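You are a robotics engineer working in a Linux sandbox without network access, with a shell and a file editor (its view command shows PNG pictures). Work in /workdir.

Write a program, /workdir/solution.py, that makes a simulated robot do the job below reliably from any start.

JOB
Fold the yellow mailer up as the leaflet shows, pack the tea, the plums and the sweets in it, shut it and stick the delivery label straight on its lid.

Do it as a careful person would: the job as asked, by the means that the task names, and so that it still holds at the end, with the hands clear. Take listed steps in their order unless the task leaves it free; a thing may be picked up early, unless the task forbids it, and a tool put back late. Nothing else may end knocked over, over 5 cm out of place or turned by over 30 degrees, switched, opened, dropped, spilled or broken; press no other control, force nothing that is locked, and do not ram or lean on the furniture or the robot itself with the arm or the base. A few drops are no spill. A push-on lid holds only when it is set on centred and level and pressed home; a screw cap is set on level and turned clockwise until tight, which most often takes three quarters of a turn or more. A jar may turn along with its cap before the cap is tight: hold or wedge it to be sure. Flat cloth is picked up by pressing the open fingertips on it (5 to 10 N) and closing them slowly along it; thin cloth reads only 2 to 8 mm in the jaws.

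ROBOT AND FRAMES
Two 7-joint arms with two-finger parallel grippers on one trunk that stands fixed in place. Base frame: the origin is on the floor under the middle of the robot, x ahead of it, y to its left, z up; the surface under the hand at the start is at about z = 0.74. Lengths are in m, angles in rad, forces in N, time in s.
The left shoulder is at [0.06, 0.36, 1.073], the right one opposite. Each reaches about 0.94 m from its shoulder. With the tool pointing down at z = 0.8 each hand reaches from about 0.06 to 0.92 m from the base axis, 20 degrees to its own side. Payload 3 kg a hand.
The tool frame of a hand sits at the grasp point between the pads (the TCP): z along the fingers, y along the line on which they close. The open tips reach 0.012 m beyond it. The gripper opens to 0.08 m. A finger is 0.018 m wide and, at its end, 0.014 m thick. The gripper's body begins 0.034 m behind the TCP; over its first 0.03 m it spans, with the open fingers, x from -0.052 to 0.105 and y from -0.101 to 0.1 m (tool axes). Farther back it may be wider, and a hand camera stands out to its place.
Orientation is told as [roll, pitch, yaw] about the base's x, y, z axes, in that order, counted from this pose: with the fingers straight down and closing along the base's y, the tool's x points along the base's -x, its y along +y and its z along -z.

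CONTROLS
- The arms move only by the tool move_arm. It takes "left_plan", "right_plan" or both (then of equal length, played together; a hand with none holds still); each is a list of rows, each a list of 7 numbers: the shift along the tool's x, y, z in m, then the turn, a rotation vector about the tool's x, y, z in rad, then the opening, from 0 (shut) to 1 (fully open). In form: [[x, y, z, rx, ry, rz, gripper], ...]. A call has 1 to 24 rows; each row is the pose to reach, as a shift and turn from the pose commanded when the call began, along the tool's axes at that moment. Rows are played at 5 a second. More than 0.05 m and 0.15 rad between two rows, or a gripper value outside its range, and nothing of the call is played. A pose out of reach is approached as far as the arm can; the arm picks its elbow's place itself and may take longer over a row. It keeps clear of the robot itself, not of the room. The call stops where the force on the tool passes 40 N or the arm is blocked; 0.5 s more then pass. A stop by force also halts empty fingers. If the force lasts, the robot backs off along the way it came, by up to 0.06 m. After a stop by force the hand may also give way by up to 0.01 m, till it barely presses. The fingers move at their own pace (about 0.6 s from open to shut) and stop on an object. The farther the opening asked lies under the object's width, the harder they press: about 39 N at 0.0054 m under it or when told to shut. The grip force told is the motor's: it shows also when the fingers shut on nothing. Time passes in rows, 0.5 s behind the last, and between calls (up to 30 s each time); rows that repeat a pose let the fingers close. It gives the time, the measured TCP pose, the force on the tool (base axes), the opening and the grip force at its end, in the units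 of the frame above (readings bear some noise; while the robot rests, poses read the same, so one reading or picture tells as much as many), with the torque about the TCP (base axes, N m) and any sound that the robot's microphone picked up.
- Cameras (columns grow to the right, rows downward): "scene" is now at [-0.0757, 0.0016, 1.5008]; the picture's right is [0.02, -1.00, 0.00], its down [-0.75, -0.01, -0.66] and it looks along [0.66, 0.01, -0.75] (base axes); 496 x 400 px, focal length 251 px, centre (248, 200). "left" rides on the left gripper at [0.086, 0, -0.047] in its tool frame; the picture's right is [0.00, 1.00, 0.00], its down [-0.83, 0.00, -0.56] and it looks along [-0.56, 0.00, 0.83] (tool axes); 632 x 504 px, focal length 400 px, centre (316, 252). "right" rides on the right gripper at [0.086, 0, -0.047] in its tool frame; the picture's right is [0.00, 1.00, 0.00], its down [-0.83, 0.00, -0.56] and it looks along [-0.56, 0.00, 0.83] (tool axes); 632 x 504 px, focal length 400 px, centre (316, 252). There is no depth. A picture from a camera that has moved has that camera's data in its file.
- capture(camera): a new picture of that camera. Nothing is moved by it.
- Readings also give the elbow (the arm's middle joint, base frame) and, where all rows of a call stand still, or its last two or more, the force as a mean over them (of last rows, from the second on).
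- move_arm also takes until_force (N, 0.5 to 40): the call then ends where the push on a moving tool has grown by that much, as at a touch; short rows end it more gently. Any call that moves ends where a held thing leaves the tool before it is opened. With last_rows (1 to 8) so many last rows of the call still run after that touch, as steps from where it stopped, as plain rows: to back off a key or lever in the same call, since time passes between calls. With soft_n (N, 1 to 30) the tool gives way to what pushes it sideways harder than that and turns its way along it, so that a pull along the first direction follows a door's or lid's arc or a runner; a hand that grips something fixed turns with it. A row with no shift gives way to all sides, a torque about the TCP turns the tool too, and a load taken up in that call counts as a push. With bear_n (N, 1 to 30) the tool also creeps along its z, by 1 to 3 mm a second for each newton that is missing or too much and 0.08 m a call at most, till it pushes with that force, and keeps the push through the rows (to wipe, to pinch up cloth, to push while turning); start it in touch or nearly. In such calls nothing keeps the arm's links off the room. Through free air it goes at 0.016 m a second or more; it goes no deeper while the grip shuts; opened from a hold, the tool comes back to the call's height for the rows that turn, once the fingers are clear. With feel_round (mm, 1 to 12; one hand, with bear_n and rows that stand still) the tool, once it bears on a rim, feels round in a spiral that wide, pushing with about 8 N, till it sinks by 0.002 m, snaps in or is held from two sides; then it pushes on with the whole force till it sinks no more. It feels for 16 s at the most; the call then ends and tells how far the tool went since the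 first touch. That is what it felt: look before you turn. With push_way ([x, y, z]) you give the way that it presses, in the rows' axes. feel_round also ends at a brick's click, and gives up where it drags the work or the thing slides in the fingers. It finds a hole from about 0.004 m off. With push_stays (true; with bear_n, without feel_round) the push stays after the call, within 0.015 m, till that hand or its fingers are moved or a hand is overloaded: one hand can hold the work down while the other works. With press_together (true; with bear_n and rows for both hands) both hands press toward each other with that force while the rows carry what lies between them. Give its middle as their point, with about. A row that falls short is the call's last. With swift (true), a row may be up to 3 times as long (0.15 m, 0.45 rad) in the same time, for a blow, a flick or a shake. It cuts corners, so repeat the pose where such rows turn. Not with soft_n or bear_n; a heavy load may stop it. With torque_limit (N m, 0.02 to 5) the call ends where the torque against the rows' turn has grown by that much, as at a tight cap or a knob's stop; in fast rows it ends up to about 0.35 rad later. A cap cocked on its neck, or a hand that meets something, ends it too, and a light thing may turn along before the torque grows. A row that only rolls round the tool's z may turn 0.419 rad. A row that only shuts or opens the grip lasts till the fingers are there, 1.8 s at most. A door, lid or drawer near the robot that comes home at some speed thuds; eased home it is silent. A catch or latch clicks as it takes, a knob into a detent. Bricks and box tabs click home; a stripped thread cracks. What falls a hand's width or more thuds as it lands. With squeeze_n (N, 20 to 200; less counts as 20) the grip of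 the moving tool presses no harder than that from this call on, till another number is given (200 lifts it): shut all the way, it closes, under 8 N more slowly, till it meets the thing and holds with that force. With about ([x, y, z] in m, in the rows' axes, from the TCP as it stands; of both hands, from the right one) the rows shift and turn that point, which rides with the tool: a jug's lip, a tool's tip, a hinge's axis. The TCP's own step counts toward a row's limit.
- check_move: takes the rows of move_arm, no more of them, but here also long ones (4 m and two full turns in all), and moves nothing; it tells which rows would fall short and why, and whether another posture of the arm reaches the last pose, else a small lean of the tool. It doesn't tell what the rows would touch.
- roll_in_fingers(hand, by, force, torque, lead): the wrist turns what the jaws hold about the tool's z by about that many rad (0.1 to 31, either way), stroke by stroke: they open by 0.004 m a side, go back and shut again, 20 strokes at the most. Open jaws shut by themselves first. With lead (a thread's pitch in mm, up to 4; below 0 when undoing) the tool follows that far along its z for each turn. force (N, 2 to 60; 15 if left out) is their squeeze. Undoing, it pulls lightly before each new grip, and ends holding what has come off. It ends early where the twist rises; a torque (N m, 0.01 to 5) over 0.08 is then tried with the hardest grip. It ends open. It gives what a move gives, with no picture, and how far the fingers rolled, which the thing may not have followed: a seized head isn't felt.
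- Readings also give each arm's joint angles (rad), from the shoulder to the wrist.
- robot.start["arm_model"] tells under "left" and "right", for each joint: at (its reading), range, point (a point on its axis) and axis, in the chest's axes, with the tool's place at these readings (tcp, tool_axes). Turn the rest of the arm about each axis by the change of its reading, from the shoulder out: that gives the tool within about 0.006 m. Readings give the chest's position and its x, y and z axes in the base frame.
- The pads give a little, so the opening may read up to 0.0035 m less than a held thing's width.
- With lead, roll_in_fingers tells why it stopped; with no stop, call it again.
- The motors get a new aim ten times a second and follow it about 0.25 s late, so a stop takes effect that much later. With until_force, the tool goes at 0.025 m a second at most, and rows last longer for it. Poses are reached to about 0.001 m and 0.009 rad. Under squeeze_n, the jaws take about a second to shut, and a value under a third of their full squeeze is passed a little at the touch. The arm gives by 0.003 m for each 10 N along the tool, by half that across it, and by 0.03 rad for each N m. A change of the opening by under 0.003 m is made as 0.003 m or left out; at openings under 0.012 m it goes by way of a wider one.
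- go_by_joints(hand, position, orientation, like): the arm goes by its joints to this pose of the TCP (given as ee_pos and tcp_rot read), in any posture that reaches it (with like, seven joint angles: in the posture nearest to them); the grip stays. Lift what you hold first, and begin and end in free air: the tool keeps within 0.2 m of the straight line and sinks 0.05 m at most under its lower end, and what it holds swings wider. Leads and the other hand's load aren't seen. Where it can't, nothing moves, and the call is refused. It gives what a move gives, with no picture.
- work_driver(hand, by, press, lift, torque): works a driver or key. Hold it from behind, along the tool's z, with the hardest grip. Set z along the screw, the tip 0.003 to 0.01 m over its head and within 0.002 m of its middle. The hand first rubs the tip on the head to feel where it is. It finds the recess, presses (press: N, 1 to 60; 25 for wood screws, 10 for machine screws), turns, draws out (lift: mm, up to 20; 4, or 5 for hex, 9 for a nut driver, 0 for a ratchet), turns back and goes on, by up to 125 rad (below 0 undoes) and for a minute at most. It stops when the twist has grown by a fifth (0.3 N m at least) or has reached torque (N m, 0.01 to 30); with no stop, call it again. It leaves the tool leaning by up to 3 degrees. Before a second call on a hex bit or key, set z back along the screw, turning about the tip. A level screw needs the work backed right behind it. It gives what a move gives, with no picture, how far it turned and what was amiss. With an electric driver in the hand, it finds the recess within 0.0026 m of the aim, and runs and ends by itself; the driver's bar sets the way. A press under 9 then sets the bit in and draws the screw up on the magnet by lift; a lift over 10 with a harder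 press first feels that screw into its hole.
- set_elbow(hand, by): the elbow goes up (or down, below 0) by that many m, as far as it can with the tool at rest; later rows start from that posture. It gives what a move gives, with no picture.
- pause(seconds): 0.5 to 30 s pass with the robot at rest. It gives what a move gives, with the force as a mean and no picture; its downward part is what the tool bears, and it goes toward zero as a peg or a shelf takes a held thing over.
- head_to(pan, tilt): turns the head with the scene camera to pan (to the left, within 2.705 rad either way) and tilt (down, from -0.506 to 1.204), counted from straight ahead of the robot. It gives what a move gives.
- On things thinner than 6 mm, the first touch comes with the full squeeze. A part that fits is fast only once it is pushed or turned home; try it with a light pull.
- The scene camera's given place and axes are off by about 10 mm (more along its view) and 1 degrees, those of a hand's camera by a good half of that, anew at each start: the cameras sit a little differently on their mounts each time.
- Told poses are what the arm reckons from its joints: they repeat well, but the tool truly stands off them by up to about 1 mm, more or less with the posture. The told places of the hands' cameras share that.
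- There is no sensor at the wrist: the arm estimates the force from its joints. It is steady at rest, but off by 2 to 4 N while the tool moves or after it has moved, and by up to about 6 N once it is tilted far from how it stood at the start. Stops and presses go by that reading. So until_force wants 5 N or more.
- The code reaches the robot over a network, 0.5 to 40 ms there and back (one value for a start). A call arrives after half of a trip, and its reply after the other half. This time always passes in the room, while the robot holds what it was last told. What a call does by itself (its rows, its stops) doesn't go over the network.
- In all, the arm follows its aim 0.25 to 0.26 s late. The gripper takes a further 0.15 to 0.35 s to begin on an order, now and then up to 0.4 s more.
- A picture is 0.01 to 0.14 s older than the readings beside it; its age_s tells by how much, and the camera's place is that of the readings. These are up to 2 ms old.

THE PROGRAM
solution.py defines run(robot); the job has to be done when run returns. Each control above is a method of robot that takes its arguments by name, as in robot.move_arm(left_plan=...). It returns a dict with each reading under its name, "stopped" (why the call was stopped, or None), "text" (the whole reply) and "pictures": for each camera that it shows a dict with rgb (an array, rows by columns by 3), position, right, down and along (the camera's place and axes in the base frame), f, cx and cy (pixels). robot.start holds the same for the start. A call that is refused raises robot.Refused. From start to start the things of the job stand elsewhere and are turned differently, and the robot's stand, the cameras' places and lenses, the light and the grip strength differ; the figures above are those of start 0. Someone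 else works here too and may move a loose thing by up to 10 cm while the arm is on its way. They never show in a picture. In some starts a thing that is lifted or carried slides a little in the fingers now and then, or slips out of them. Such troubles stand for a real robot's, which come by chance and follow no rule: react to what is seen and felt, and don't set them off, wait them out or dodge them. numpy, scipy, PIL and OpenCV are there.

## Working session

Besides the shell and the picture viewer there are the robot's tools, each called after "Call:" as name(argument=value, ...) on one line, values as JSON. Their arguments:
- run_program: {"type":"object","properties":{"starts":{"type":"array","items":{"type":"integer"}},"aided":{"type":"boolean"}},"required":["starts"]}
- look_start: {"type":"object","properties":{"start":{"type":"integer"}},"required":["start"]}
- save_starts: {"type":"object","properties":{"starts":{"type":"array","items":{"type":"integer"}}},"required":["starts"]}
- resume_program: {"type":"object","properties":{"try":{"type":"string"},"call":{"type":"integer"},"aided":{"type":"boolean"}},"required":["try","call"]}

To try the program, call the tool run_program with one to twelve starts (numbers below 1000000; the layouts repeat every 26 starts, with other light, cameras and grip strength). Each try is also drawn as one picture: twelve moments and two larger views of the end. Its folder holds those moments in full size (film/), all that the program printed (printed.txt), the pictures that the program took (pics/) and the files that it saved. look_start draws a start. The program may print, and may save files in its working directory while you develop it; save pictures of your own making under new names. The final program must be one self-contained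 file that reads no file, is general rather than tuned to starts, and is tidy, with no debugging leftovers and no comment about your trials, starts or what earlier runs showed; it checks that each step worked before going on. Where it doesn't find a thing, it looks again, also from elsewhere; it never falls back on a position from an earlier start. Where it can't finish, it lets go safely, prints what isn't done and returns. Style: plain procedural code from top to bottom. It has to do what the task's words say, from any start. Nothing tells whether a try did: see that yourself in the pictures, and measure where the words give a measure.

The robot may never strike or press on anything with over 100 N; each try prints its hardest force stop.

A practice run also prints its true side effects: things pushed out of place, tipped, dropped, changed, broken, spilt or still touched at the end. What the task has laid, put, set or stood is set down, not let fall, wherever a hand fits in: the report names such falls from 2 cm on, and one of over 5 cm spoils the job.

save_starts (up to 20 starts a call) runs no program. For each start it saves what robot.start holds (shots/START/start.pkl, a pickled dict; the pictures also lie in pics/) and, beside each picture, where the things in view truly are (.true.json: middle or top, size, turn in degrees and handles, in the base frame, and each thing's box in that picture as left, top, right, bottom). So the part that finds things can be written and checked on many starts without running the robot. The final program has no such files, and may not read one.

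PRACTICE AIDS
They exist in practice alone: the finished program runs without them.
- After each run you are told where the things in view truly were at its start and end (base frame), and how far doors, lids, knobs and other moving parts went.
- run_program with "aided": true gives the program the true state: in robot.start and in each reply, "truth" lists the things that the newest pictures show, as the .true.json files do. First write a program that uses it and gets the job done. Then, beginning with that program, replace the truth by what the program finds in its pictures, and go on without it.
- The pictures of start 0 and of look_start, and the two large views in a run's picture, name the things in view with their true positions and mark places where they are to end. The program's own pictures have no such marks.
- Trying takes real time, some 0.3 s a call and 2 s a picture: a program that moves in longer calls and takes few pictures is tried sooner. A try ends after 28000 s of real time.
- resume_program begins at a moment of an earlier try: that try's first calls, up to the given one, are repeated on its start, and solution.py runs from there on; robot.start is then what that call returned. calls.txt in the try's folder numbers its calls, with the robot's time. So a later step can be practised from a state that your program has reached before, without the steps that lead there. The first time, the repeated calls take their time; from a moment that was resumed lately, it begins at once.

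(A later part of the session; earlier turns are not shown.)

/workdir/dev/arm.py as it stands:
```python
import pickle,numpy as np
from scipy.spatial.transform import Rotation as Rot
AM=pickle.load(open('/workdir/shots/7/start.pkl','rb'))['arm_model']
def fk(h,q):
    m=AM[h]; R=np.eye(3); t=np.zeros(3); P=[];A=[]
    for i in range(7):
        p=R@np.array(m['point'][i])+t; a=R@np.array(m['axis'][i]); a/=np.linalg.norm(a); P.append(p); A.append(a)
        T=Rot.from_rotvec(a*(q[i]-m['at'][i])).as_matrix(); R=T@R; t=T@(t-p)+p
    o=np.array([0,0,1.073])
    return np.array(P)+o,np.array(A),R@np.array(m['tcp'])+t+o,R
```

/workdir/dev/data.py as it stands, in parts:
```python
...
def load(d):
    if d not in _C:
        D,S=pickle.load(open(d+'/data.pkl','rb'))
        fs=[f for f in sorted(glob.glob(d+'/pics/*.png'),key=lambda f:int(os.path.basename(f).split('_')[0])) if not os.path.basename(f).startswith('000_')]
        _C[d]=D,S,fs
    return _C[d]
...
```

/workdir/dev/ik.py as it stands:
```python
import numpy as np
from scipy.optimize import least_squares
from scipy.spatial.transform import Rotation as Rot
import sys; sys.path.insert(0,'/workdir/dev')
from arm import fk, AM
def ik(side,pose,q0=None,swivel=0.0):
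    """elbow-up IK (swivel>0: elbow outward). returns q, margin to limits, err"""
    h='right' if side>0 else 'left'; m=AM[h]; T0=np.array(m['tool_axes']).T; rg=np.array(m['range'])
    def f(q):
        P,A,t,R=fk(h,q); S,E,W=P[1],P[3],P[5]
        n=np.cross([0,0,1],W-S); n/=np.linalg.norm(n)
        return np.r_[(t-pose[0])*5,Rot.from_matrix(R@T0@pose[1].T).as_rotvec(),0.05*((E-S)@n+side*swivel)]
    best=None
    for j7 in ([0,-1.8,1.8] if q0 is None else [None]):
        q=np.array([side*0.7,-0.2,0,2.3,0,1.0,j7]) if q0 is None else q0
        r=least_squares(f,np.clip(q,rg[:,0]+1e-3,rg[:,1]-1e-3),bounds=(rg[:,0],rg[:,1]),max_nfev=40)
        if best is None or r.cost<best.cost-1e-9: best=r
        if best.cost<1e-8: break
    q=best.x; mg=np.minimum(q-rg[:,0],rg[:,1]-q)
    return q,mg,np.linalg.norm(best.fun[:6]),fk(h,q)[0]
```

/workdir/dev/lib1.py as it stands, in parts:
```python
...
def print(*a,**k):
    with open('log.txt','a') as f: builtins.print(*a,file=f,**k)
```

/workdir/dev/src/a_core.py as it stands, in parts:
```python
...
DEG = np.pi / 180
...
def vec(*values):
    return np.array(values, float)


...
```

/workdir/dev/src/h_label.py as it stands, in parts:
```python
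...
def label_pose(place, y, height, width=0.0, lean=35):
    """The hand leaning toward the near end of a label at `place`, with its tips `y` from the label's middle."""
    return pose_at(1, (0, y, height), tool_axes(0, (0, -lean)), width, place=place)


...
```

Call:
run_program(starts=[35,39,42,33,43,50], aided=true)

```text
start 35: the program ran to its end; ended at 46 s after 31 calls; force stops 0; side effects: order label is still touched; picture: runs/073_start35/film.png
truly, at the start (base frame, m): yellow mailer middle [0.377, 0.014, 0.741], turned -92.0 degrees; tea middle [0.65, 0.205, 0.752], turned 146.0 degrees; yellow mailer inside top [0.381, 0.014, 0.743], turned -92.0 degrees; plums middle [0.494, 0.244, 0.751], turned 18.0 degrees; sweets middle [0.529, 0.383, 0.749], turned -38.0 degrees; delivery label middle [0.579, -0.372, 0.815], turned -106.0 degrees; yellow mailer left inner wall middle [0.384, 0.21, 0.741], turned to 0.0 degrees (shut 90.0, open 0.0); yellow mailer left wall top middle [0.383, 0.177, 0.741], turned to 0.0 degrees (shut 90.0, open 0.0); yellow mailer left back ear middle [0.468, 0.131, 0.741], turned to 0.0 degrees (shut 90.0, open 0.0); yellow mailer left lid wing middle [0.556, 0.117, 0.741], turned to 0.0 degrees (shut 90.0, open 0.0); yellow mailer left outer wall middle [0.382, 0.143, 0.741], turned to -0.0 degrees (shut 90.0, open 0.0); leaflet middle [0.888, 0.02, 0.873], turned -70.0 degrees; yellow mailer right lid wing middle [0.548, -0.102, 0.741], turned to 0.0 degrees (shut 90.0, open 0.0); yellow mailer tuck flap middle [0.634, 0.005, 0.741], turned to -0.0 degrees (shut 90.0, open 0.0); yellow mailer lid middle [0.551, 0.008, 0.741], turned to -0.0 degrees (shut 90.0, open 0.0); yellow mailer left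 front ear middle [0.295, 0.138, 0.741], turned to -0.0 degrees (shut 90.0, open 0.0)
truly, at the end (base frame, m): yellow mailer middle [0.377, 0.014, 0.741], turned -92.0 degrees; tea middle [0.65, 0.205, 0.752], turned 146.0 degrees; yellow mailer inside top [0.381, 0.014, 0.743], turned -92.0 degrees; plums middle [0.494, 0.244, 0.751], turned 18.0 degrees; sweets middle [0.529, 0.383, 0.749], turned -38.0 degrees; delivery label middle [0.567, -0.368, 0.936], turned -106.0 degrees; label feeder middle [0.621, -0.384, 0.777], turned -106.0 degrees; yellow mailer left inner wall middle [0.384, 0.21, 0.741], turned to 0.0 degrees (shut 90.0, open 0.0); yellow mailer left wall top middle [0.383, 0.177, 0.741], turned to 0.0 degrees (shut 90.0, open 0.0); yellow mailer left outer wall middle [0.382, 0.143, 0.741], turned to -0.0 degrees (shut 90.0, open 0.0); yellow mailer left back ear middle [0.468, 0.131, 0.741], turned to 0.0 degrees (shut 90.0, open 0.0); yellow mailer left front ear middle [0.295, 0.138, 0.741], turned to -0.0 degrees (shut 90.0, open 0.0); yellow mailer left lid wing middle [0.556, 0.117, 0.741], turned to 0.0 degrees (shut 90.0, open 0.0); yellow mailer right inner wall middle [0.37, -0.182, 0.741], turned to 0.0 degrees (shut 90.0, open 0.0); yellow mailer right lid wing middle [0.548, -0.102, 0.741], turned to 0.0 degrees (shut 90.0, open 0.0); yellow mailer right back ear middle [0.459, -0.109, 0.741], turned to 0.0 degrees (shut 90.0, open 0.0)
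truly, parts that move: yellow mailer left inner wall turns from 90 (shut) to 0 (open) degrees: 0 at the start, 0 to 0 on the way, 0 at the end; yellow mailer left wall top turns from 90 (shut) to 0 (open) degrees: 0 at the start, 0 to 0 on the way, 0 at the end; yellow mailer left back ear turns from 90 (shut) to 0 (open) degrees: 0 at the start, 0 to 0 on the way, 0 at the end; yellow mailer left lid wing turns from 90 (shut) to 0 (open) degrees: 0 at the start, 0 to 0 on the way, 0 at the end; yellow mailer left outer wall turns from 90 (shut) to 0 (open) degrees: -0 at the start, -0 to -0 on the way, -0 at the end; yellow mailer right lid wing turns from 90 (shut) to 0 (open) degrees: 0 at the start, 0 to 0 on the way, 0 at the end; yellow mailer tuck flap turns from 90 (shut) to 0 (open) degrees: -0 at the start, -0 to -0 on the way, -0 at the end; yellow mailer lid turns from 90 (shut) to 0 (open) degrees: -0 at the start, -0 to -0 on the way, -0 at the end
The mailer is folded, packed, shut and labelled.

start 39: the program ran to its end; ended at 50 s after 31 calls; force stops 0; side effects: order label is still touched; picture: runs/073_start39/film.png
truly, at the start (base frame, m): yellow mailer middle [0.51, 0.083, 0.741], turned -41.0 degrees; tea middle [0.64, 0.419, 0.752], turned 91.0 degrees; yellow mailer inside top [0.512, 0.086, 0.743], turned -41.0 degrees; plums middle [0.429, 0.463, 0.751], turned -69.0 degrees; sweets middle [0.723, 0.489, 0.749], turned -166.0 degrees; delivery label middle [0.455, -0.315, 0.815], turned -72.0 degrees; yellow mailer front wall middle [0.452, 0.017, 0.741], turned to 0.0 degrees (shut 90.0, open 0.0); yellow mailer right front ear middle [0.543, -0.062, 0.741], turned to -0.0 degrees (shut 90.0, open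 0.0); yellow mailer left lid wing middle [0.544, 0.287, 0.741], turned to 0.0 degrees (shut 90.0, open 0.0); yellow mailer left front ear middle [0.362, 0.097, 0.741], turned to -0.0 degrees (shut 90.0, open 0.0); yellow mailer left back ear middle [0.477, 0.228, 0.741], turned to 0.0 degrees (shut 90.0, open 0.0); yellow mailer left inner wall middle [0.363, 0.213, 0.741], turned to 0.0 degrees (shut 90.0, open 0.0); yellow mailer left wall top middle [0.388, 0.191, 0.741], turned to 0.0 degrees (shut 90.0, open 0.0); yellow mailer right outer wall middle [0.607, -0.002, 0.741], turned to -0.0 degrees (shut 90.0, open 0.0); yellow mailer left outer wall middle [0.413, 0.168, 0.741], turned to -0.0 degrees (shut 90.0, open 0.0); label feeder middle [0.496, -0.302, 0.777], turned -72.0 degrees
truly, at the end (base frame, m): yellow mailer middle [0.51, 0.083, 0.741], turned -41.0 degrees; tea middle [0.64, 0.419, 0.752], turned 91.0 degrees; yellow mailer inside top [0.512, 0.086, 0.743], turned -41.0 degrees; plums middle [0.429, 0.463, 0.751], turned -69.0 degrees; sweets middle [0.723, 0.489, 0.749], turned -166.0 degrees; delivery label middle [0.442, -0.319, 0.933], turned -72.0 degrees; label feeder middle [0.496, -0.302, 0.777], turned -72.0 degrees; yellow mailer left inner wall middle [0.363, 0.213, 0.741], turned to 0.0 degrees (shut 90.0, open 0.0); yellow mailer left wall top middle [0.388, 0.191, 0.741], turned to 0.0 degrees (shut 90.0, open 0.0); yellow mailer left back ear middle [0.477, 0.228, 0.741], turned to 0.0 degrees (shut 90.0, open 0.0); yellow mailer left outer wall middle [0.413, 0.168, 0.741], turned to -0.0 degrees (shut 90.0, open 0.0); yellow mailer left lid wing middle [0.544, 0.287, 0.741], turned to 0.0 degrees (shut 90.0, open 0.0);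 yellow mailer left front ear middle [0.362, 0.097, 0.741], turned to -0.0 degrees (shut 90.0, open 0.0); yellow mailer back wall middle [0.568, 0.149, 0.741], turned to -0.0 degrees (shut 90.0, open 0.0); yellow mailer lid middle [0.625, 0.214, 0.741], turned to -0.0 degrees (shut 90.0, open 0.0); yellow mailer right front ear middle [0.543, -0.062, 0.741], turned to -0.0 degrees (shut 90.0, open 0.0)
truly, parts that move: yellow mailer front wall turns from 90 (shut) to 0 (open) degrees: 0 at the start, 0 to 0 on the way, 0 at the end; yellow mailer right front ear turns from 90 (shut) to 0 (open) degrees: -0 at the start, -0 to -0 on the way, -0 at the end; yellow mailer left lid wing turns from 90 (shut) to 0 (open) degrees: 0 at the start, 0 to 0 on the way, 0 at the end; yellow mailer left front ear turns from 90 (shut) to 0 (open) degrees: -0 at the start, -0 to -0 on the way, -0 at the end; yellow mailer left back ear turns from 90 (shut) to 0 (open) degrees: 0 at the start, 0 to 0 on the way, 0 at the end; yellow mailer left inner wall turns from 90 (shut) to 0 (open) degrees: 0 at the start, 0 to 0 on the way, 0 at the end; yellow mailer left wall top turns from 90 (shut) to 0 (open) degrees: 0 at the start, 0 to 0 on the way, 0 at the end; yellow mailer right outer wall turns from 90 (shut) to 0 (open) degrees: -0 at the start, -0 to -0 on the way, -0 at the end
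The mailer is folded, packed, shut and labelled.

start 42: the program ran to its end; ended at 47 s after 33 calls; force stops 0; side effects: order label is still touched; picture: runs/073_start42/film.png
truly, at the start (base frame, m): yellow mailer middle [0.401, 0.136, 0.741], turned -110.0 degrees; tea middle [0.562, 0.379, 0.752], turned -129.0 degrees; yellow mailer inside top [0.405, 0.134, 0.743], turned -110.0 degrees; plums middle [0.488, 0.54, 0.751], turned -101.0 degrees; sweets middle [0.373, 0.371, 0.749], turned -26.0 degrees; delivery label middle [0.537, -0.215, 0.815], turned -123.0 degrees; yellow mailer left inner wall middle [0.467, 0.32, 0.741], turned to 0.0 degrees (shut 90.0, open 0.0); yellow mailer left wall top middle [0.456, 0.289, 0.741], turned to 0.0 degrees (shut 90.0, open 0.0); yellow mailer left front ear middle [0.36, 0.278, 0.741], turned to -0.0 degrees (shut 90.0, open 0.0); yellow mailer left outer wall middle [0.444, 0.257, 0.741], turned to -0.0 degrees (shut 90.0, open 0.0); yellow mailer right lid wing middle [0.53, -0.026, 0.741], turned to 0.0 degrees (shut 90.0, open 0.0); yellow mailer tuck flap middle [0.644, 0.049, 0.741], turned to -0.0 degrees (shut 90.0, open 0.0); yellow mailer left back ear middle [0.523, 0.22, 0.741], turned to 0.0 degrees (shut 90.0, open 0.0); yellow mailer lid middle [0.566, 0.077, 0.741], turned to -0.0 degrees (shut 90.0, open 0.0); yellow mailer right back ear middle [0.443, -0.007, 0.741], turned to 0.0 degrees (shut 90.0, open 0.0); yellow mailer back wall middle [0.484, 0.106, 0.741], turned to -0.0 degrees (shut 90.0, open 0.0)
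truly, at the end (base frame, m): yellow mailer middle [0.401, 0.136, 0.741], turned -110.0 degrees; tea middle [0.562, 0.379, 0.752], turned -129.0 degrees; yellow mailer inside top [0.405, 0.134, 0.743], turned -110.0 degrees; plums middle [0.488, 0.54, 0.751], turned -101.0 degrees; sweets middle [0.373, 0.371, 0.749], turned -26.0 degrees; delivery label middle [0.527, -0.208, 0.937], turned -123.0 degrees; label feeder middle [0.573, -0.238, 0.777], turned -123.0 degrees; yellow mailer left inner wall middle [0.467, 0.32, 0.741], turned to 0.0 degrees (shut 90.0, open 0.0); yellow mailer left wall top middle [0.456, 0.289, 0.741], turned to 0.0 degrees (shut 90.0, open 0.0); yellow mailer right lid wing middle [0.53, -0.026, 0.741], turned to 0.0 degrees (shut 90.0, open 0.0); yellow mailer left outer wall middle [0.444, 0.257, 0.741], turned to -0.0 degrees (shut 90.0, open 0.0); yellow mailer left back ear middle [0.523, 0.22, 0.741], turned to 0.0 degrees (shut 90.0, open 0.0); yellow mailer right back ear middle [0.443, -0.007, 0.741], turned to 0.0 degrees (shut 90.0, open 0.0); yellow mailer left front ear middle [0.36, 0.278, 0.741], turned to -0.0 degrees (shut 90.0, open 0.0); yellow mailer right inner wall middle [0.336, -0.049, 0.741], turned to 0.0 degrees (shut 90.0, open 0.0); yellow mailer right wall top middle [0.347, -0.018, 0.741], turned to 0.0 degrees (shut 90.0, open 0.0)
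truly, parts that move: yellow mailer left inner wall turns from 90 (shut) to 0 (open) degrees: 0 at the start, 0 to 0 on the way, 0 at the end; yellow mailer left wall top turns from 90 (shut) to 0 (open) degrees: 0 at the start, 0 to 0 on the way, 0 at the end; yellow mailer left front ear turns from 90 (shut) to 0 (open) degrees: -0 at the start, -0 to -0 on the way, -0 at the end; yellow mailer left outer wall turns from 90 (shut) to 0 (open) degrees: -0 at the start, -0 to -0 on the way, -0 at the end; yellow mailer right lid wing turns from 90 (shut) to 0 (open) degrees: 0 at the start, 0 to 0 on the way, 0 at the end; yellow mailer tuck flap turns from 90 (shut) to 0 (open) degrees: -0 at the start, -0 to -0 on the way, -0 at the end; yellow mailer left back ear turns from 90 (shut) to 0 (open) degrees: 0 at the start, 0 to 0 on the way, 0 at the end; yellow mailer lid turns from 90 (shut) to 0 (open) degrees: -0 at the start, -0 to -0 on the way, -0 at the end
The mailer is folded, packed, shut and labelled.

start 33: the program ran to its end; ended at 47 s after 31 calls; force stops 0; side effects: order label is still touched; picture: runs/073_start33/film.png
truly, at the start (base frame, m): yellow mailer middle [0.483, -0.07, 0.741], turned -92.0 degrees; tea middle [0.6, 0.191, 0.752], turned 150.0 degrees; yellow mailer inside top [0.487, -0.07, 0.743], turned -92.0 degrees; plums middle [0.604, 0.305, 0.751], turned 93.0 degrees; sweets middle [0.434, 0.243, 0.749], turned 127.0 degrees; delivery label middle [0.54, -0.504, 0.815], turned -68.0 degrees; yellow mailer right back ear middle [0.565, -0.193, 0.741], turned to 0.0 degrees (shut 90.0, open 0.0); yellow mailer right lid wing middle [0.654, -0.186, 0.741], turned to 0.0 degrees (shut 90.0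, open 0.0); yellow mailer left inner wall middle [0.491, 0.126, 0.741], turned to 0.0 degrees (shut 90.0, open 0.0); yellow mailer right inner wall middle [0.475, -0.266, 0.741], turned to 0.0 degrees (shut 90.0, open 0.0); yellow mailer left back ear middle [0.574, 0.047, 0.741], turned to 0.0 degrees (shut 90.0, open 0.0); label feeder middle [0.58, -0.488, 0.777], turned -68.0 degrees; yellow mailer left lid wing middle [0.662, 0.033, 0.741], turned to 0.0 degrees (shut 90.0, open 0.0); yellow mailer right outer wall middle [0.478, -0.199, 0.741], turned to -0.0 degrees (shut 90.0, open 0.0); yellow mailer left outer wall middle [0.488, 0.059, 0.741], turned to -0.0 degrees (shut 90.0, open 0.0); yellow mailer lid middle [0.657, -0.076, 0.741], turned to -0.0 degrees (shut 90.0, open 0.0)
truly, at the end (base frame, m): yellow mailer middle [0.483, -0.07, 0.741], turned -92.0 degrees; tea middle [0.6, 0.191, 0.752], turned 150.0 degrees; yellow mailer inside top [0.487, -0.07, 0.743], turned -92.0 degrees; plums middle [0.604, 0.305, 0.751], turned 93.0 degrees; sweets middle [0.434, 0.243, 0.749], turned 127.0 degrees; delivery label middle [0.528, -0.509, 0.936], turned -68.0 degrees; label feeder middle [0.58, -0.488, 0.777], turned -68.0 degrees; yellow mailer left inner wall middle [0.491, 0.126, 0.741], turned to 0.0 degrees (shut 90.0, open 0.0); yellow mailer left wall top middle [0.489, 0.093, 0.741], turned to 0.0 degrees (shut 90.0, open 0.0); yellow mailer left outer wall middle [0.488, 0.059, 0.741], turned to -0.0 degrees (shut 90.0, open 0.0); yellow mailer left front ear middle [0.401, 0.054, 0.741], turned to -0.0 degrees (shut 90.0, open 0.0); yellow mailer left back ear middle [0.574, 0.047, 0.741], turned to 0.0 degrees (shut 90.0, open 0.0); yellow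 mailer right inner wall middle [0.475, -0.266, 0.741], turned to 0.0 degrees (shut 90.0, open 0.0); yellow mailer front wall middle [0.395, -0.066, 0.741], turned to 0.0 degrees (shut 90.0, open 0.0); yellow mailer left lid wing middle [0.662, 0.033, 0.741], turned to 0.0 degrees (shut 90.0, open 0.0); yellow mailer back wall middle [0.571, -0.073, 0.741], turned to -0.0 degrees (shut 90.0, open 0.0)
truly, parts that move: yellow mailer right back ear turns from 90 (shut) to 0 (open) degrees: 0 at the start, 0 to 0 on the way, 0 at the end; yellow mailer right lid wing turns from 90 (shut) to 0 (open) degrees: 0 at the start, 0 to 0 on the way, 0 at the end; yellow mailer left inner wall turns from 90 (shut) to 0 (open) degrees: 0 at the start, 0 to 0 on the way, 0 at the end; yellow mailer right inner wall turns from 90 (shut) to 0 (open) degrees: 0 at the start, 0 to 0 on the way, 0 at the end; yellow mailer left back ear turns from 90 (shut) to 0 (open) degrees: 0 at the start, 0 to 0 on the way, 0 at the end; yellow mailer left lid wing turns from 90 (shut) to 0 (open) degrees: 0 at the start, 0 to 0 on the way, 0 at the end; yellow mailer right outer wall turns from 90 (shut) to 0 (open) degrees: -0 at the start, -0 to -0 on the way, -0 at the end; yellow mailer left outer wall turns from 90 (shut) to 0 (open) degrees: -0 at the start, -0 to -0 on the way, -0 at the end
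The mailer is folded, packed, shut and labelled.

start 43: the program ran to its end; ended at 51 s after 37 calls; force stops 0; side effects: none; picture: runs/073_start43/film.png
truly, at the start (base frame, m): yellow mailer middle [0.4, 0.154, 0.741], turned -102.0 degrees; tea middle [0.542, 0.491, 0.752], turned -177.0 degrees; yellow mailer inside top [0.404, 0.153, 0.743], turned -102.0 degrees; plums middle [0.387, 0.509, 0.751], turned 171.0 degrees; sweets middle [0.637, 0.387, 0.749], turned -130.0 degrees; delivery label middle [0.423, -0.104, 0.815], turned -121.0 degrees; yellow mailer right outer wall middle [0.374, 0.028, 0.741], turned to -0.0 degrees (shut 90.0, open 0.0); yellow mailer right back ear middle [0.461, 0.019, 0.741], turned to 0.0 degrees (shut 90.0, open 0.0); yellow mailer right wall top middle [0.367, -0.006, 0.741], turned to 0.0 degrees (shut 90.0, open 0.0); yellow mailer right inner wall middle [0.361, -0.038, 0.741], turned to 0.0 degrees (shut 90.0, open 0.0); label feeder middle [0.459, -0.127, 0.777], turned -121.0 degrees; yellow mailer right front ear middle [0.291, 0.053, 0.741], turned to -0.0 degrees (shut 90.0, open 0.0); yellow mailer back wall middle [0.486, 0.136, 0.741], turned to -0.0 degrees (shut 90.0, open 0.0); yellow mailer right lid wing middle [0.549, 0.012, 0.741], turned to 0.0 degrees (shut 90.0, open 0.0); yellow mailer front wall middle [0.314, 0.172, 0.741], turned to 0.0 degrees (shut 90.0, open 0.0); yellow mailer lid middle [0.571, 0.119, 0.741], turned to -0.0 degrees (shut 90.0, open 0.0)
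truly, at the end (base frame, m): yellow mailer middle [0.4, 0.154, 0.741], turned -102.0 degrees; tea middle [0.542, 0.491, 0.752], turned -177.0 degrees; yellow mailer inside top [0.404, 0.153, 0.743], turned -102.0 degrees; plums middle [0.387, 0.509, 0.751], turned 171.0 degrees; sweets middle [0.637, 0.387, 0.749], turned -130.0 degrees; delivery label middle [0.449, -0.12, 0.816], turned -120.0 degrees; label feeder middle [0.459, -0.127, 0.777], turned -121.0 degrees; yellow mailer right inner wall middle [0.361, -0.038, 0.741], turned to 0.0 degrees (shut 90.0, open 0.0); yellow mailer left inner wall middle [0.439, 0.346, 0.741], turned to 0.0 degrees (shut 90.0, open 0.0); yellow mailer right wall top middle [0.367, -0.006, 0.741], turned to 0.0 degrees (shut 90.0, open 0.0); yellow mailer left wall top middle [0.433, 0.314, 0.741], turned to 0.0 degrees (shut 90.0, open 0.0); yellow mailer right outer wall middle [0.374, 0.028, 0.741], turned to -0.0 degrees (shut 90.0, open 0.0); yellow mailer right back ear middle [0.461, 0.019, 0.741], turned to 0.0 degrees (shut 90.0, open 0.0); yellow mailer left outer wall middle [0.426, 0.28, 0.741], turned to -0.0 degrees (shut 90.0, open 0.0); yellow mailer right front ear middle [0.291, 0.053, 0.741], turned to -0.0 degrees (shut 90.0, open 0.0); yellow mailer left back ear middle [0.509, 0.255, 0.741], turned to 0.0 degrees (shut 90.0, open 0.0)
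truly, parts that move: yellow mailer right outer wall turns from 90 (shut) to 0 (open) degrees: -0 at the start, -0 to -0 on the way, -0 at the end; yellow mailer right back ear turns from 90 (shut) to 0 (open) degrees: 0 at the start, 0 to 0 on the way, 0 at the end; yellow mailer right wall top turns from 90 (shut) to 0 (open) degrees: 0 at the start, 0 to 0 on the way, 0 at the end; yellow mailer right inner wall turns from 90 (shut) to 0 (open) degrees: 0 at the start, 0 to 0 on the way, 0 at the end; yellow mailer right front ear turns from 90 (shut) to 0 (open) degrees: -0 at the start, -0 to -0 on the way, -0 at the end; yellow mailer back wall turns from 90 (shut) to 0 (open) degrees: -0 at the start, -0 to -0 on the way, -0 at the end; yellow mailer right lid wing turns from 90 (shut) to 0 (open) degrees: 0 at the start, 0 to 0 on the way, 0 at the end; yellow mailer front wall turns from 90 (shut) to 0 (open) degrees: 0 at the start, 0 to 0 on the way, 0 at the end
Not done: label and all that follows it, as the label stayed on its feeder.

start 50: the program ran to its end; ended at 50 s after 31 calls; force stops 0; side effects: order label is still touched; picture: runs/073_start50/film.png
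truly, at the start (base frame, m): yellow mailer middle [0.565, -0.158, 0.741], turned 109.0 degrees; tea middle [0.815, 0.336, 0.752], turned 160.0 degrees; yellow mailer inside top [0.562, -0.16, 0.743], turned 109.0 degrees; plums middle [0.65, 0.196, 0.751], turned 94.0 degrees; sweets middle [0.627, 0.314, 0.749], turned -113.0 degrees; delivery label middle [0.735, -0.409, 0.815], turned -111.0 degrees; yellow mailer left outer wall middle [0.607, -0.28, 0.741], turned to -0.0 degrees (shut 90.0, open 0.0); yellow mailer back wall middle [0.482, -0.187, 0.741], turned to -0.0 degrees (shut 90.0, open 0.0); yellow mailer front wall middle [0.648, -0.13, 0.741], turned to 0.0 degrees (shut 90.0, open 0.0); yellow mailer left back ear middle [0.522, -0.3, 0.741], turned to 0.0 degrees (shut 90.0, open 0.0); yellow mailer left front ear middle [0.686, -0.244, 0.741], turned to -0.0 degrees (shut 90.0, open 0.0); yellow mailer left wall top middle [0.618, -0.312, 0.741], turned to 0.0 degrees (shut 90.0, open 0.0); yellow mailer left inner wall middle [0.629, -0.344, 0.741], turned to 0.0 degrees (shut 90.0, open 0.0); yellow mailer right outer wall middle [0.524, -0.036, 0.741], turned to -0.0 degrees (shut 90.0, open 0.0); yellow mailer lid middle [0.4, -0.215, 0.741], turned to -0.0 degrees (shut 90.0, open 0.0); yellow mailer left lid wing middle [0.435, -0.319, 0.741], turned to 0.0 degrees (shut 90.0, open 0.0)
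truly, at the end (base frame, m): yellow mailer middle [0.565, -0.158, 0.741], turned 109.0 degrees; tea middle [0.815, 0.336, 0.752], turned 160.0 degrees; yellow mailer inside top [0.562, -0.16, 0.743], turned 109.0 degrees; plums middle [0.65, 0.196, 0.751], turned 94.0 degrees; sweets middle [0.627, 0.314, 0.749], turned -113.0 degrees; delivery label middle [0.721, -0.405, 0.943], turned -110.0 degrees; label feeder middle [0.774, -0.424, 0.777], turned -110.0 degrees; yellow mailer left inner wall middle [0.629, -0.344, 0.741], turned to 0.0 degrees (shut 90.0, open 0.0); yellow mailer left wall top middle [0.618, -0.312, 0.741], turned to 0.0 degrees (shut 90.0, open 0.0); yellow mailer right front ear middle [0.608, -0.016, 0.741], turned to -0.0 degrees (shut 90.0, open 0.0); yellow mailer left front ear middle [0.686, -0.244, 0.741], turned to -0.0 degrees (shut 90.0, open 0.0); yellow mailer left outer wall middle [0.607, -0.28, 0.741], turned to -0.0 degrees (shut 90.0, open 0.0); yellow mailer right inner wall middle [0.502, 0.027, 0.741], turned to 0.0 degrees (shut 90.0, open 0.0); yellow mailer right wall top middle [0.513, -0.004, 0.741], turned to 0.0 degrees (shut 90.0, open 0.0); yellow mailer right outer wall middle [0.524, -0.036, 0.741], turned to -0.0 degrees (shut 90.0, open 0.0); yellow mailer left back ear middle [0.522, -0.3, 0.741], turned to 0.0 degrees (shut 90.0, open 0.0)
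truly, parts that move: yellow mailer left outer wall turns from 90 (shut) to 0 (open) degrees: -0 at the start, -0 to -0 on the way, -0 at the end; yellow mailer back wall turns from 90 (shut) to 0 (open) degrees: -0 at the start, -0 to -0 on the way, -0 at the end; yellow mailer front wall turns from 90 (shut) to 0 (open) degrees: 0 at the start, 0 to 0 on the way, 0 at the end; yellow mailer left back ear turns from 90 (shut) to 0 (open) degrees: 0 at the start, 0 to 0 on the way, 0 at the end; yellow mailer left front ear turns from 90 (shut) to 0 (open) degrees: -0 at the start, -0 to -0 on the way, -0 at the end; yellow mailer left wall top turns from 90 (shut) to 0 (open) degrees: 0 at the start, 0 to 0 on the way, 0 at the end; yellow mailer left inner wall turns from 90 (shut) to 0 (open) degrees: 0 at the start, 0 to 0 on the way, 0 at the end; yellow mailer right outer wall turns from 90 (shut) to 0 (open) degrees: -0 at the start, -0 to -0 on the way, -0 at the end
The mailer is folded, packed, shut and labelled.
```

```bash
cd /workdir; for s in 35 39 42 33 43 50; do echo == $s; grep -hE "label|feeder|posture|STOP|TEXT" runs/073_start$s/log.txt | tr -s ' ' | cut -c1-150; done; ls runs/073_start43/pics | tail -12
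```

```text
== 35
label [ 0.5808 -0.3721 -1.8522] (0.06105682998895645, 0.07466022670269012) [[56, 56]] 1.6091453
 label err [ 1.8 -0.1] -0.1
label [ 0.5808 -0.372 -1.8518] (0.06004076078534126, 0.07924844324588776) [[54, 54]] 1.6233169
posture 0 [-0.25 -0.22 0.26 2.51 -0.05 0.56 -1.24] every row is in reach
t37 c26 label raised: M[-0,-1,-0]t0 | r[2,0,-2]w69.9 label[379. 216. 82.] y-14 t0 [0.815, 0.829] 
t40 c27 label lifted: M[-0,-1,-0]t0 | r[0,1,-2]w16.0 label[380. 220. 87.] y-14 t0 [0.815, 0.839] 
t42 c28 label pinched: M[-0,-1,-0]t0 | r[0,-2,-2]w0.4 label[381. 223. 88.] y-14 t0 [0.815, 0.842] 
t46 c30 label peeled: M[-0,-1,-0]t0 | r[0,0,-3]w0.4 label[375. 202. 196.] y-14 t75 [0.898, 0.975] 
 feeder [0.5 0.51 0.53]
t46 c31 DONE label
== 39
label [ 0.4558 -0.3163 -1.2551] (0.0741812214255333, 0.0607374869287014) [[54, 54]] 1.4392729
 label err [ 0.8 -1.3] 0.1
label [ 0.4554 -0.3158 -1.2561] (0.08100239932537079, 0.06093863770365715) [[54, 53]] 1.5754004
posture 0 [ 0.06 -0.64 0.03 2.87 0.14 0.63 -1.91] every row is in reach
t40 c26 label raised: M[0,1,0]t0 | r[-2,0,0]w70.0 label[ 225. -328. 78.] y-31 t11 [0.815, 0.82] 
t44 c27 label lifted: M[0,1,0]t0 | r[-1,-1,0]w16.0 label[ 226. -327. 87.] y-31 t16 [0.815, 0.839] 
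t46 c28 label pinched: M[0,1,0]t0 | r[-1,1,5]w0.2 label[ 227. -324. 88.] y-31 t17 [0.815, 0.841] 
t50 c30 label peeled: M[0,1,0]t0 | r[-1,0,-1]w0.3 label[ 214. -346. 193.] y-31 t75 [0.894, 0.971] 
 feeder [0.5 0.52 0.54]
t50 c31 DONE label
== 42
label [ 0.5449 -0.2179 -2.1355] (0.0631522387266159, 0.06944736838340759) [[54, 32]] 1.666186
label [ 0.538 -0.2141 -2.1367] (0.06274998933076859, 0.0748458132147789) [[53, 53]] 1.5814242
 label err [1. 0.9] 0.6
label [ 0.5382 -0.2142 -2.1365] (0.06322666257619858, 0.0765363946557045) [[56, 56]] 1.5546955
posture 0 [-0.49 -0.33 0.87 2.48 0.02 0.7 -0.65] every row is in reach
t37 c28 label raised: M[0,-1,-0]t0 | r[-2,0,0]w69.9 label[285. 247. 82.] y-13 t0 [0.815, 0.829] 
t41 c29 label lifted: M[0,-1,-0]t0 | r[-3,1,0]w16.2 label[286. 251. 87.] y-13 t0 [0.815, 0.838] 
t42 c30 label pinched: M[0,-1,-0]t0 | r[-3,-1,0]w0.3 label[287. 254. 89.] y-13 t1 [0.815, 0.842] 
t46 c32 label peeled: M[0,-1,-0]t0 | r[-2,2,-1]w0.3 label[282. 233. 197.] y-13 t74 [0.898, 0.975] 
 feeder [0.45 0.47 0.48]
t46 c33 DONE label
== 33
label [ 0.541 -0.505 -1.1866] (0.07888024300336838, 0.06082238256931305) [[56, 56]] 1.4298749
 label err [ 1. -1.] 0.0
label [ 0.5413 -0.5047 -1.1855] (0.08083761483430862, 0.06079857423901558) [[53, 53]] 1.4421182
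posture 0 [ 0.37 -0.31 -0.74 2.51 -0.02 0.64 -2.31] every row is in reach
t37 c26 label raised: M[-0,-1,0]t0 | r[0,0,0]w70.1 label[430. 75. 82.] y24 t0 [0.815, 0.829] 
t41 c27 label lifted: M[-0,-1,0]t0 | r[1,-2,-1]w16.2 label[429. 79. 87.] y24 t0 [0.815, 0.838] 
t43 c28 label pinched: M[-0,-1,0]t0 | r[1,-3,0]w0.3 label[427. 82. 88.] y24 t0 [0.815, 0.841] 
t48 c30 label peeled: M[-0,-1,0]t0 | r[0,0,0]w0.3 label[437. 61. 196.] y24 t75 [0.897, 0.974] 
 feeder [0.52 0.53 0.55]
t48 c31 DONE label
== 43
label [ 0.4291 -0.1077 -2.1115] (0.06346680223941803, 0.06983877718448639) [[54, 32]] 1.6542019
label [ 0.4229 -0.1038 -2.1128] (0.06366787105798721, 0.07597541064023972) [[55, 55]] 1.5411831
 label err [-0.1 0.2] -0.1
label [ 0.4227 -0.1037 -2.1119] (0.06288783252239227, 0.07754429429769516) [[56, 56]] 1.5538611
posture 0 [-0.25 -0.59 0.98 2.56 0.27 0.84 -0.53] every row is in reach
t35 c28 label raised: M[-1,1,-1]t0 | r[0,0,-1]w70.0 label[248. 76. 82.] y-20 t0 [0.815, 0.829] 
t39 c29 label lifted: M[-1,1,-1]t0 | r[0,1,-1]w16.0 label[257. 104. 76.] y-19 t1 [0.815, 0.817] 
t40 c30 label pinched: M[-1,1,-1]t0 | r[0,1,-1]w0.0 label[257. 104. 76.] y-19 t1 [0.815, 0.817] 
t45 c32 label peeled: M[-1,1,-1]t0 | r[0,1,-1]w0.0 label[257. 104. 76.] y-19 t1 [0.815, 0.817] 
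 feeder [1.02 1.54 1.57]
== 50
label [ 0.7362 -0.4117 -1.9259] (0.06190343201160431, 0.07832921296358109) [[54, 54]] 1.5367167
 label err [ 1.2 -2.7] 0.7
label [ 0.7356 -0.4115 -1.926 ] (0.06340119987726212, 0.08043196052312851) [[56, 56]] 1.5511428
posture 0 [ 0.07 0.23 -0.13 1.96 -0.09 0.67 -1.2 ] every row is in reach
t36 c26 label raised: M[1,1,0]t0 | r[0,0,-1]w69.9 label[-293. -77. 82.] y141 t11 [0.815, 0.828] 
t40 c27 label lifted: M[1,1,0]t0 | r[-1,0,1]w15.9 label[-295. -81. 89.] y141 t26 [0.815, 0.844] 
t45 c28 label pinched: M[1,1,0]t0 | r[0,1,1]w0.6 label[-297. -83. 92.] y141 t17 [0.815, 0.849] 
t50 c30 label peeled: M[1,1,0]t0 | r[-1,0,-3]w0.6 label[-284. -66. 204.] y141 t75 [0.905, 0.982] 
 feeder [0.51 0.52 0.54]
t50 c31 DONE label
015_right.json
015_right.png
016_left.json
016_left.png
019_right.json
019_right.png
021_right.json
021_right.png
026_right.json
026_right.png
040_right.json
040_right.png
```

```bash
cd /workdir; ls runs/073_start43/film; python3 - <<'E'
from PIL import Image
a=[Image.open('/workdir/runs/073_start43/pics/%s.png'%n).convert('RGB') for n in ('026_right','040_right')]
W=Image.new('RGB',(1264,504)); [W.paste(i,(632*k,0)) for k,i in enumerate(a)]; W.save('/workdir/m1.png')
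E
tail -12 runs/073_start43/calls.txt | cut -c1-200
```

```text
00_0s.png
01_5s.png
02_5s.png
03_12s.png
04_17s.png
05_23s.png
06_29s.png
07_34s.png
08_39s.png
09_45s.png
10_51s.png
11_51s.png
26 29.0 s move_arm
27 34.3 s move_arm
28 35.4 s move_arm
29 39.3 s move_arm
30 40.4 s move_arm
31 43.7 s move_arm
32 45.2 s move_arm
33 45.2 s capture
34 46.3 s move_arm
35 47.4 s move_arm
36 49.0 s move_arm
37 50.6 s go_by_joints
```

View /workdir/m1.png

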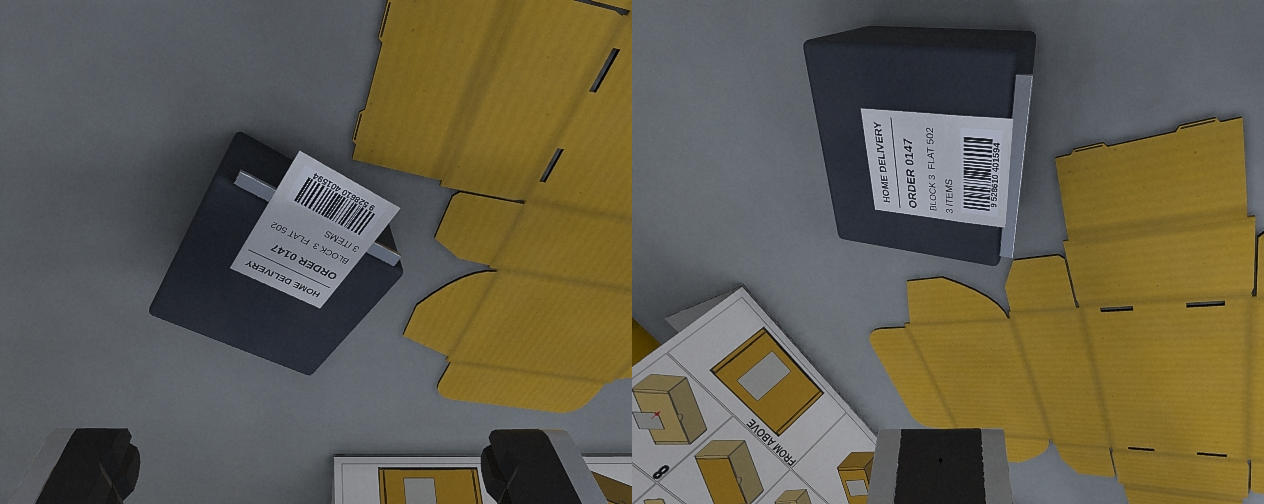

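```bash
cd /workdir; cat > /tmp/u5.py <<'E'
import sys,json; sys.path.insert(0,'/workdir/dev')
from ik import ik
exec(open('/workdir/dev/data.py').read())
L=json.load(open('/workdir/dev/layouts.json'))
for k,l in L.items():
    place=vec(*l['label'][:2],l['label'][2]*DEG); out=[]
    for lean in (25,35,45,55):
        p=label_pose(place,-0.026,0.075,0.03,lean); res=[]
        for sw in (0,0.12,0.22,-0.12):
            q,mg,err,P_=ik(1,p,None,sw); res.append((mg.min()-err*10,int(mg.argmin())+1,sw))
        out.append('%d: %5.2f/J%d best %5.2f/J%d@%5.2f'%(lean,*res[0][:2],*max(res)))
    print('%2s'%k,l['label'],' | '.join(out),flush=True)
E
time python3 /tmp/u5.py
```

```text
 0 [0.485, -0.379, -95.0] 25:  0.11/J4 best  0.39/J4@ 0.12 | 35: -0.00/J5 best  0.19/J5@ 0.22 | 45: -0.01/J5 best  0.09/J5@ 0.22 | 55: -0.89/J5 best -0.89/J5@ 0.22
 1 [0.664, -0.417, -76.0] 25:  0.60/J7 best  0.67/J6@ 0.12 | 35:  0.17/J6 best  0.24/J6@ 0.12 | 45: -0.00/J6 best  0.03/J6@ 0.12 | 55: -0.00/J5 best -0.00/J5@ 0.22
 2 [0.684, -0.313, -88.0] 25:  0.53/J6 best  0.90/J4@ 0.22 | 35:  0.19/J6 best  0.77/J5@ 0.22 | 45: -0.00/J5 best  0.35/J5@ 0.22 | 55: -0.01/J5 best  0.04/J5@ 0.22
 3 [0.412, -0.296, -99.0] 25:  0.26/J4 best  0.26/J4@ 0.00 | 35:  0.19/J4 best  0.21/J4@-0.12 | 45:  0.10/J4 best  0.13/J4@-0.12 | 55:  0.03/J4 best  0.05/J4@-0.12
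 4 [0.479, -0.214, -125.0] 25:  0.43/J4 best  0.44/J4@ 0.12 | 35:  0.43/J4 best  0.43/J4@ 0.00 | 45:  0.43/J4 best  0.43/J4@ 0.00 | 55:  0.44/J4 best  0.44/J4@ 0.00
 5 [0.741, -0.333, -77.0] 25:  0.66/J6 best  0.83/J6@ 0.22 | 35:  0.31/J6 best  0.31/J6@ 0.12 | 45:  0.04/J6 best  0.51/J2@ 0.22 | 55: -0.00/J5 best  0.13/J5@ 0.22
 6 [0.64, -0.239, -89.0] 25:  0.60/J6 best  0.80/J4@ 0.12 | 35:  0.53/J5 best  0.74/J5@ 0.22 | 45:  0.17/J5 best  0.40/J5@ 0.22 | 55:  0.07/J5 best  0.15/J5@ 0.22
 7 [0.54, -0.504, -68.0] 25:  0.03/J7 best  0.51/J4@ 0.22 | 35:  0.03/J6 best  0.31/J6@ 0.12 | 45: -0.00/J6 best  0.23/J6@ 0.22 | 55: -0.00/J6 best  0.14/J6@ 0.22
 8 [0.514, -0.402, -69.0] 25:  0.22/J6 best  0.22/J4@ 0.12 | 35: -0.00/J6 best  0.08/J6@ 0.12 | 45: -0.44/J6 best -0.44/J6@ 0.22 | 55: -0.00/J5 best  0.03/J5@ 0.22
 9 [0.579, -0.371, -106.0] 25:  0.63/J6 best  0.63/J6@ 0.00 | 35:  0.42/J5 best  0.59/J5@ 0.12 | 45:  0.23/J5 best  0.37/J5@ 0.22 | 55:  0.16/J5 best  0.19/J5@ 0.12
10 [0.488, -0.322, -120.0] 25:  0.39/J4 best  0.42/J4@-0.12 | 35:  0.37/J4 best  0.41/J4@-0.12 | 45:  0.33/J4 best  0.37/J4@-0.12 | 55:  0.29/J4 best  0.33/J4@-0.12
11 [0.474, -0.246, -98.0] 25:  0.42/J4 best  0.42/J4@ 0.00 | 35:  0.39/J4 best  0.39/J4@ 0.00 | 45:  0.31/J4 best  0.34/J4@-0.12 | 55:  0.25/J4 best  0.27/J4@-0.12
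12 [0.646, -0.343, -112.0] 25:  0.72/J6 best  0.79/J4@ 0.12 | 35:  0.80/J6 best  0.80/J6@ 0.00 | 45:  0.60/J5 best  0.62/J5@ 0.12 | 55:  0.46/J5 best  0.46/J5@ 0.00
13 [0.455, -0.315, -72.0] 25:  0.04/J4 best  0.04/J4@ 0.00 | 35: -0.00/J5 best  0.27/J4@ 0.22 | 45: -0.01/J5 best -0.00/J5@ 0.22 | 55: -0.07/J2 best -0.07/J2@ 0.22
14 [0.599, -0.348, -59.0] 25:  0.20/J7 best  0.25/J6@ 0.12 | 35:  0.07/J6 best  0.26/J6@ 0.12 | 45:  0.02/J7 best  0.10/J6@ 0.22 | 55:  0.18/J7 best  0.43/J7@ 0.12
15 [0.461, -0.5, -68.0] 25:  0.17/J6 best  0.17/J6@ 0.00 | 35: -0.00/J6 best  0.23/J6@ 0.12 | 45: -0.00/J6 best  0.16/J4@ 0.22 | 55: -0.00/J6 best  0.12/J6@ 0.22
16 [0.537, -0.215, -123.0] 25:  0.57/J4 best  0.58/J4@ 0.12 | 35:  0.57/J4 best  0.57/J4@ 0.00 | 45:  0.57/J4 best  0.57/J4@-0.12 | 55:  0.56/J4 best  0.57/J4@-0.12
17 [0.423, -0.104, -121.0] 25:  0.46/J4 best  0.49/J4@ 0.12 | 35:  0.48/J4 best  0.50/J4@ 0.12 | 45:  0.50/J4 best  0.51/J4@ 0.12 | 55:  0.53/J4 best  0.53/J4@ 0.12
18 [0.57, -0.345, -116.0] 25:  0.59/J4 best  0.59/J4@ 0.00 | 35:  0.60/J4 best  0.60/J4@ 0.00 | 45:  0.55/J4 best  0.55/J4@ 0.00 | 55:  0.49/J4 best  0.50/J5@-0.12
19 [0.535, -0.358, -75.0] 25:  0.23/J6 best  0.23/J6@ 0.00 | 35: -0.16/J6 best -0.16/J6@ 0.12 | 45: -0.00/J5 best  0.03/J5@ 0.22 | 55: -0.00/J5 best -0.00/J5@ 0.22
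20 [0.531, -0.468, -75.0] 25:  0.25/J6 best  0.25/J6@ 0.00 | 35: -0.00/J6 best  0.14/J6@ 0.12 | 45: -0.07/J6 best -0.07/J6@ 0.22 | 55: -0.00/J5 best -0.00/J5@ 0.22
21 [0.434, -0.322, -125.0] 25:  0.25/J4 best  0.27/J4@-0.12 | 35:  0.23/J4 best  0.25/J4@-0.12 | 45:  0.20/J4 best  0.23/J4@-0.12 | 55:  0.18/J4 best  0.20/J4@-0.12
22 [0.541, -0.235, -77.0] 25:  0.25/J6 best  0.25/J6@ 0.00 | 35: -0.00/J5 best  0.48/J4@ 0.22 | 45: -0.00/J5 best  0.15/J5@ 0.22 | 55: -0.41/J5 best -0.41/J5@ 0.22
23 [0.69, -0.156, -58.0] 25:  0.67/J6 best  0.80/J6@-0.12 | 35:  0.27/J6 best  0.27/J6@ 0.00 | 45:  0.00/J6 best  0.07/J6@ 0.12 | 55:  0.20/J7 best  0.20/J7@ 0.00
24 [0.735, -0.409, -111.0] 25:  0.71/J6 best  0.87/J6@ 0.22 | 35:  0.70/J6 best  0.96/J6@ 0.12 | 45:  0.60/J5 best  0.64/J5@ 0.12 | 55:  0.35/J5 best  0.37/J5@ 0.12
25 [0.455, -0.39, -63.0] 25:  0.15/J6 best  0.40/J5@ 0.12 | 35:  0.05/J7 best  0.05/J7@ 0.00 | 45:  0.23/J7 best  0.24/J4@ 0.22 | 55:  0.18/J4 best  0.22/J4@ 0.12
real	0m53.470s
user	0m53.490s
sys	0m0.068s
```

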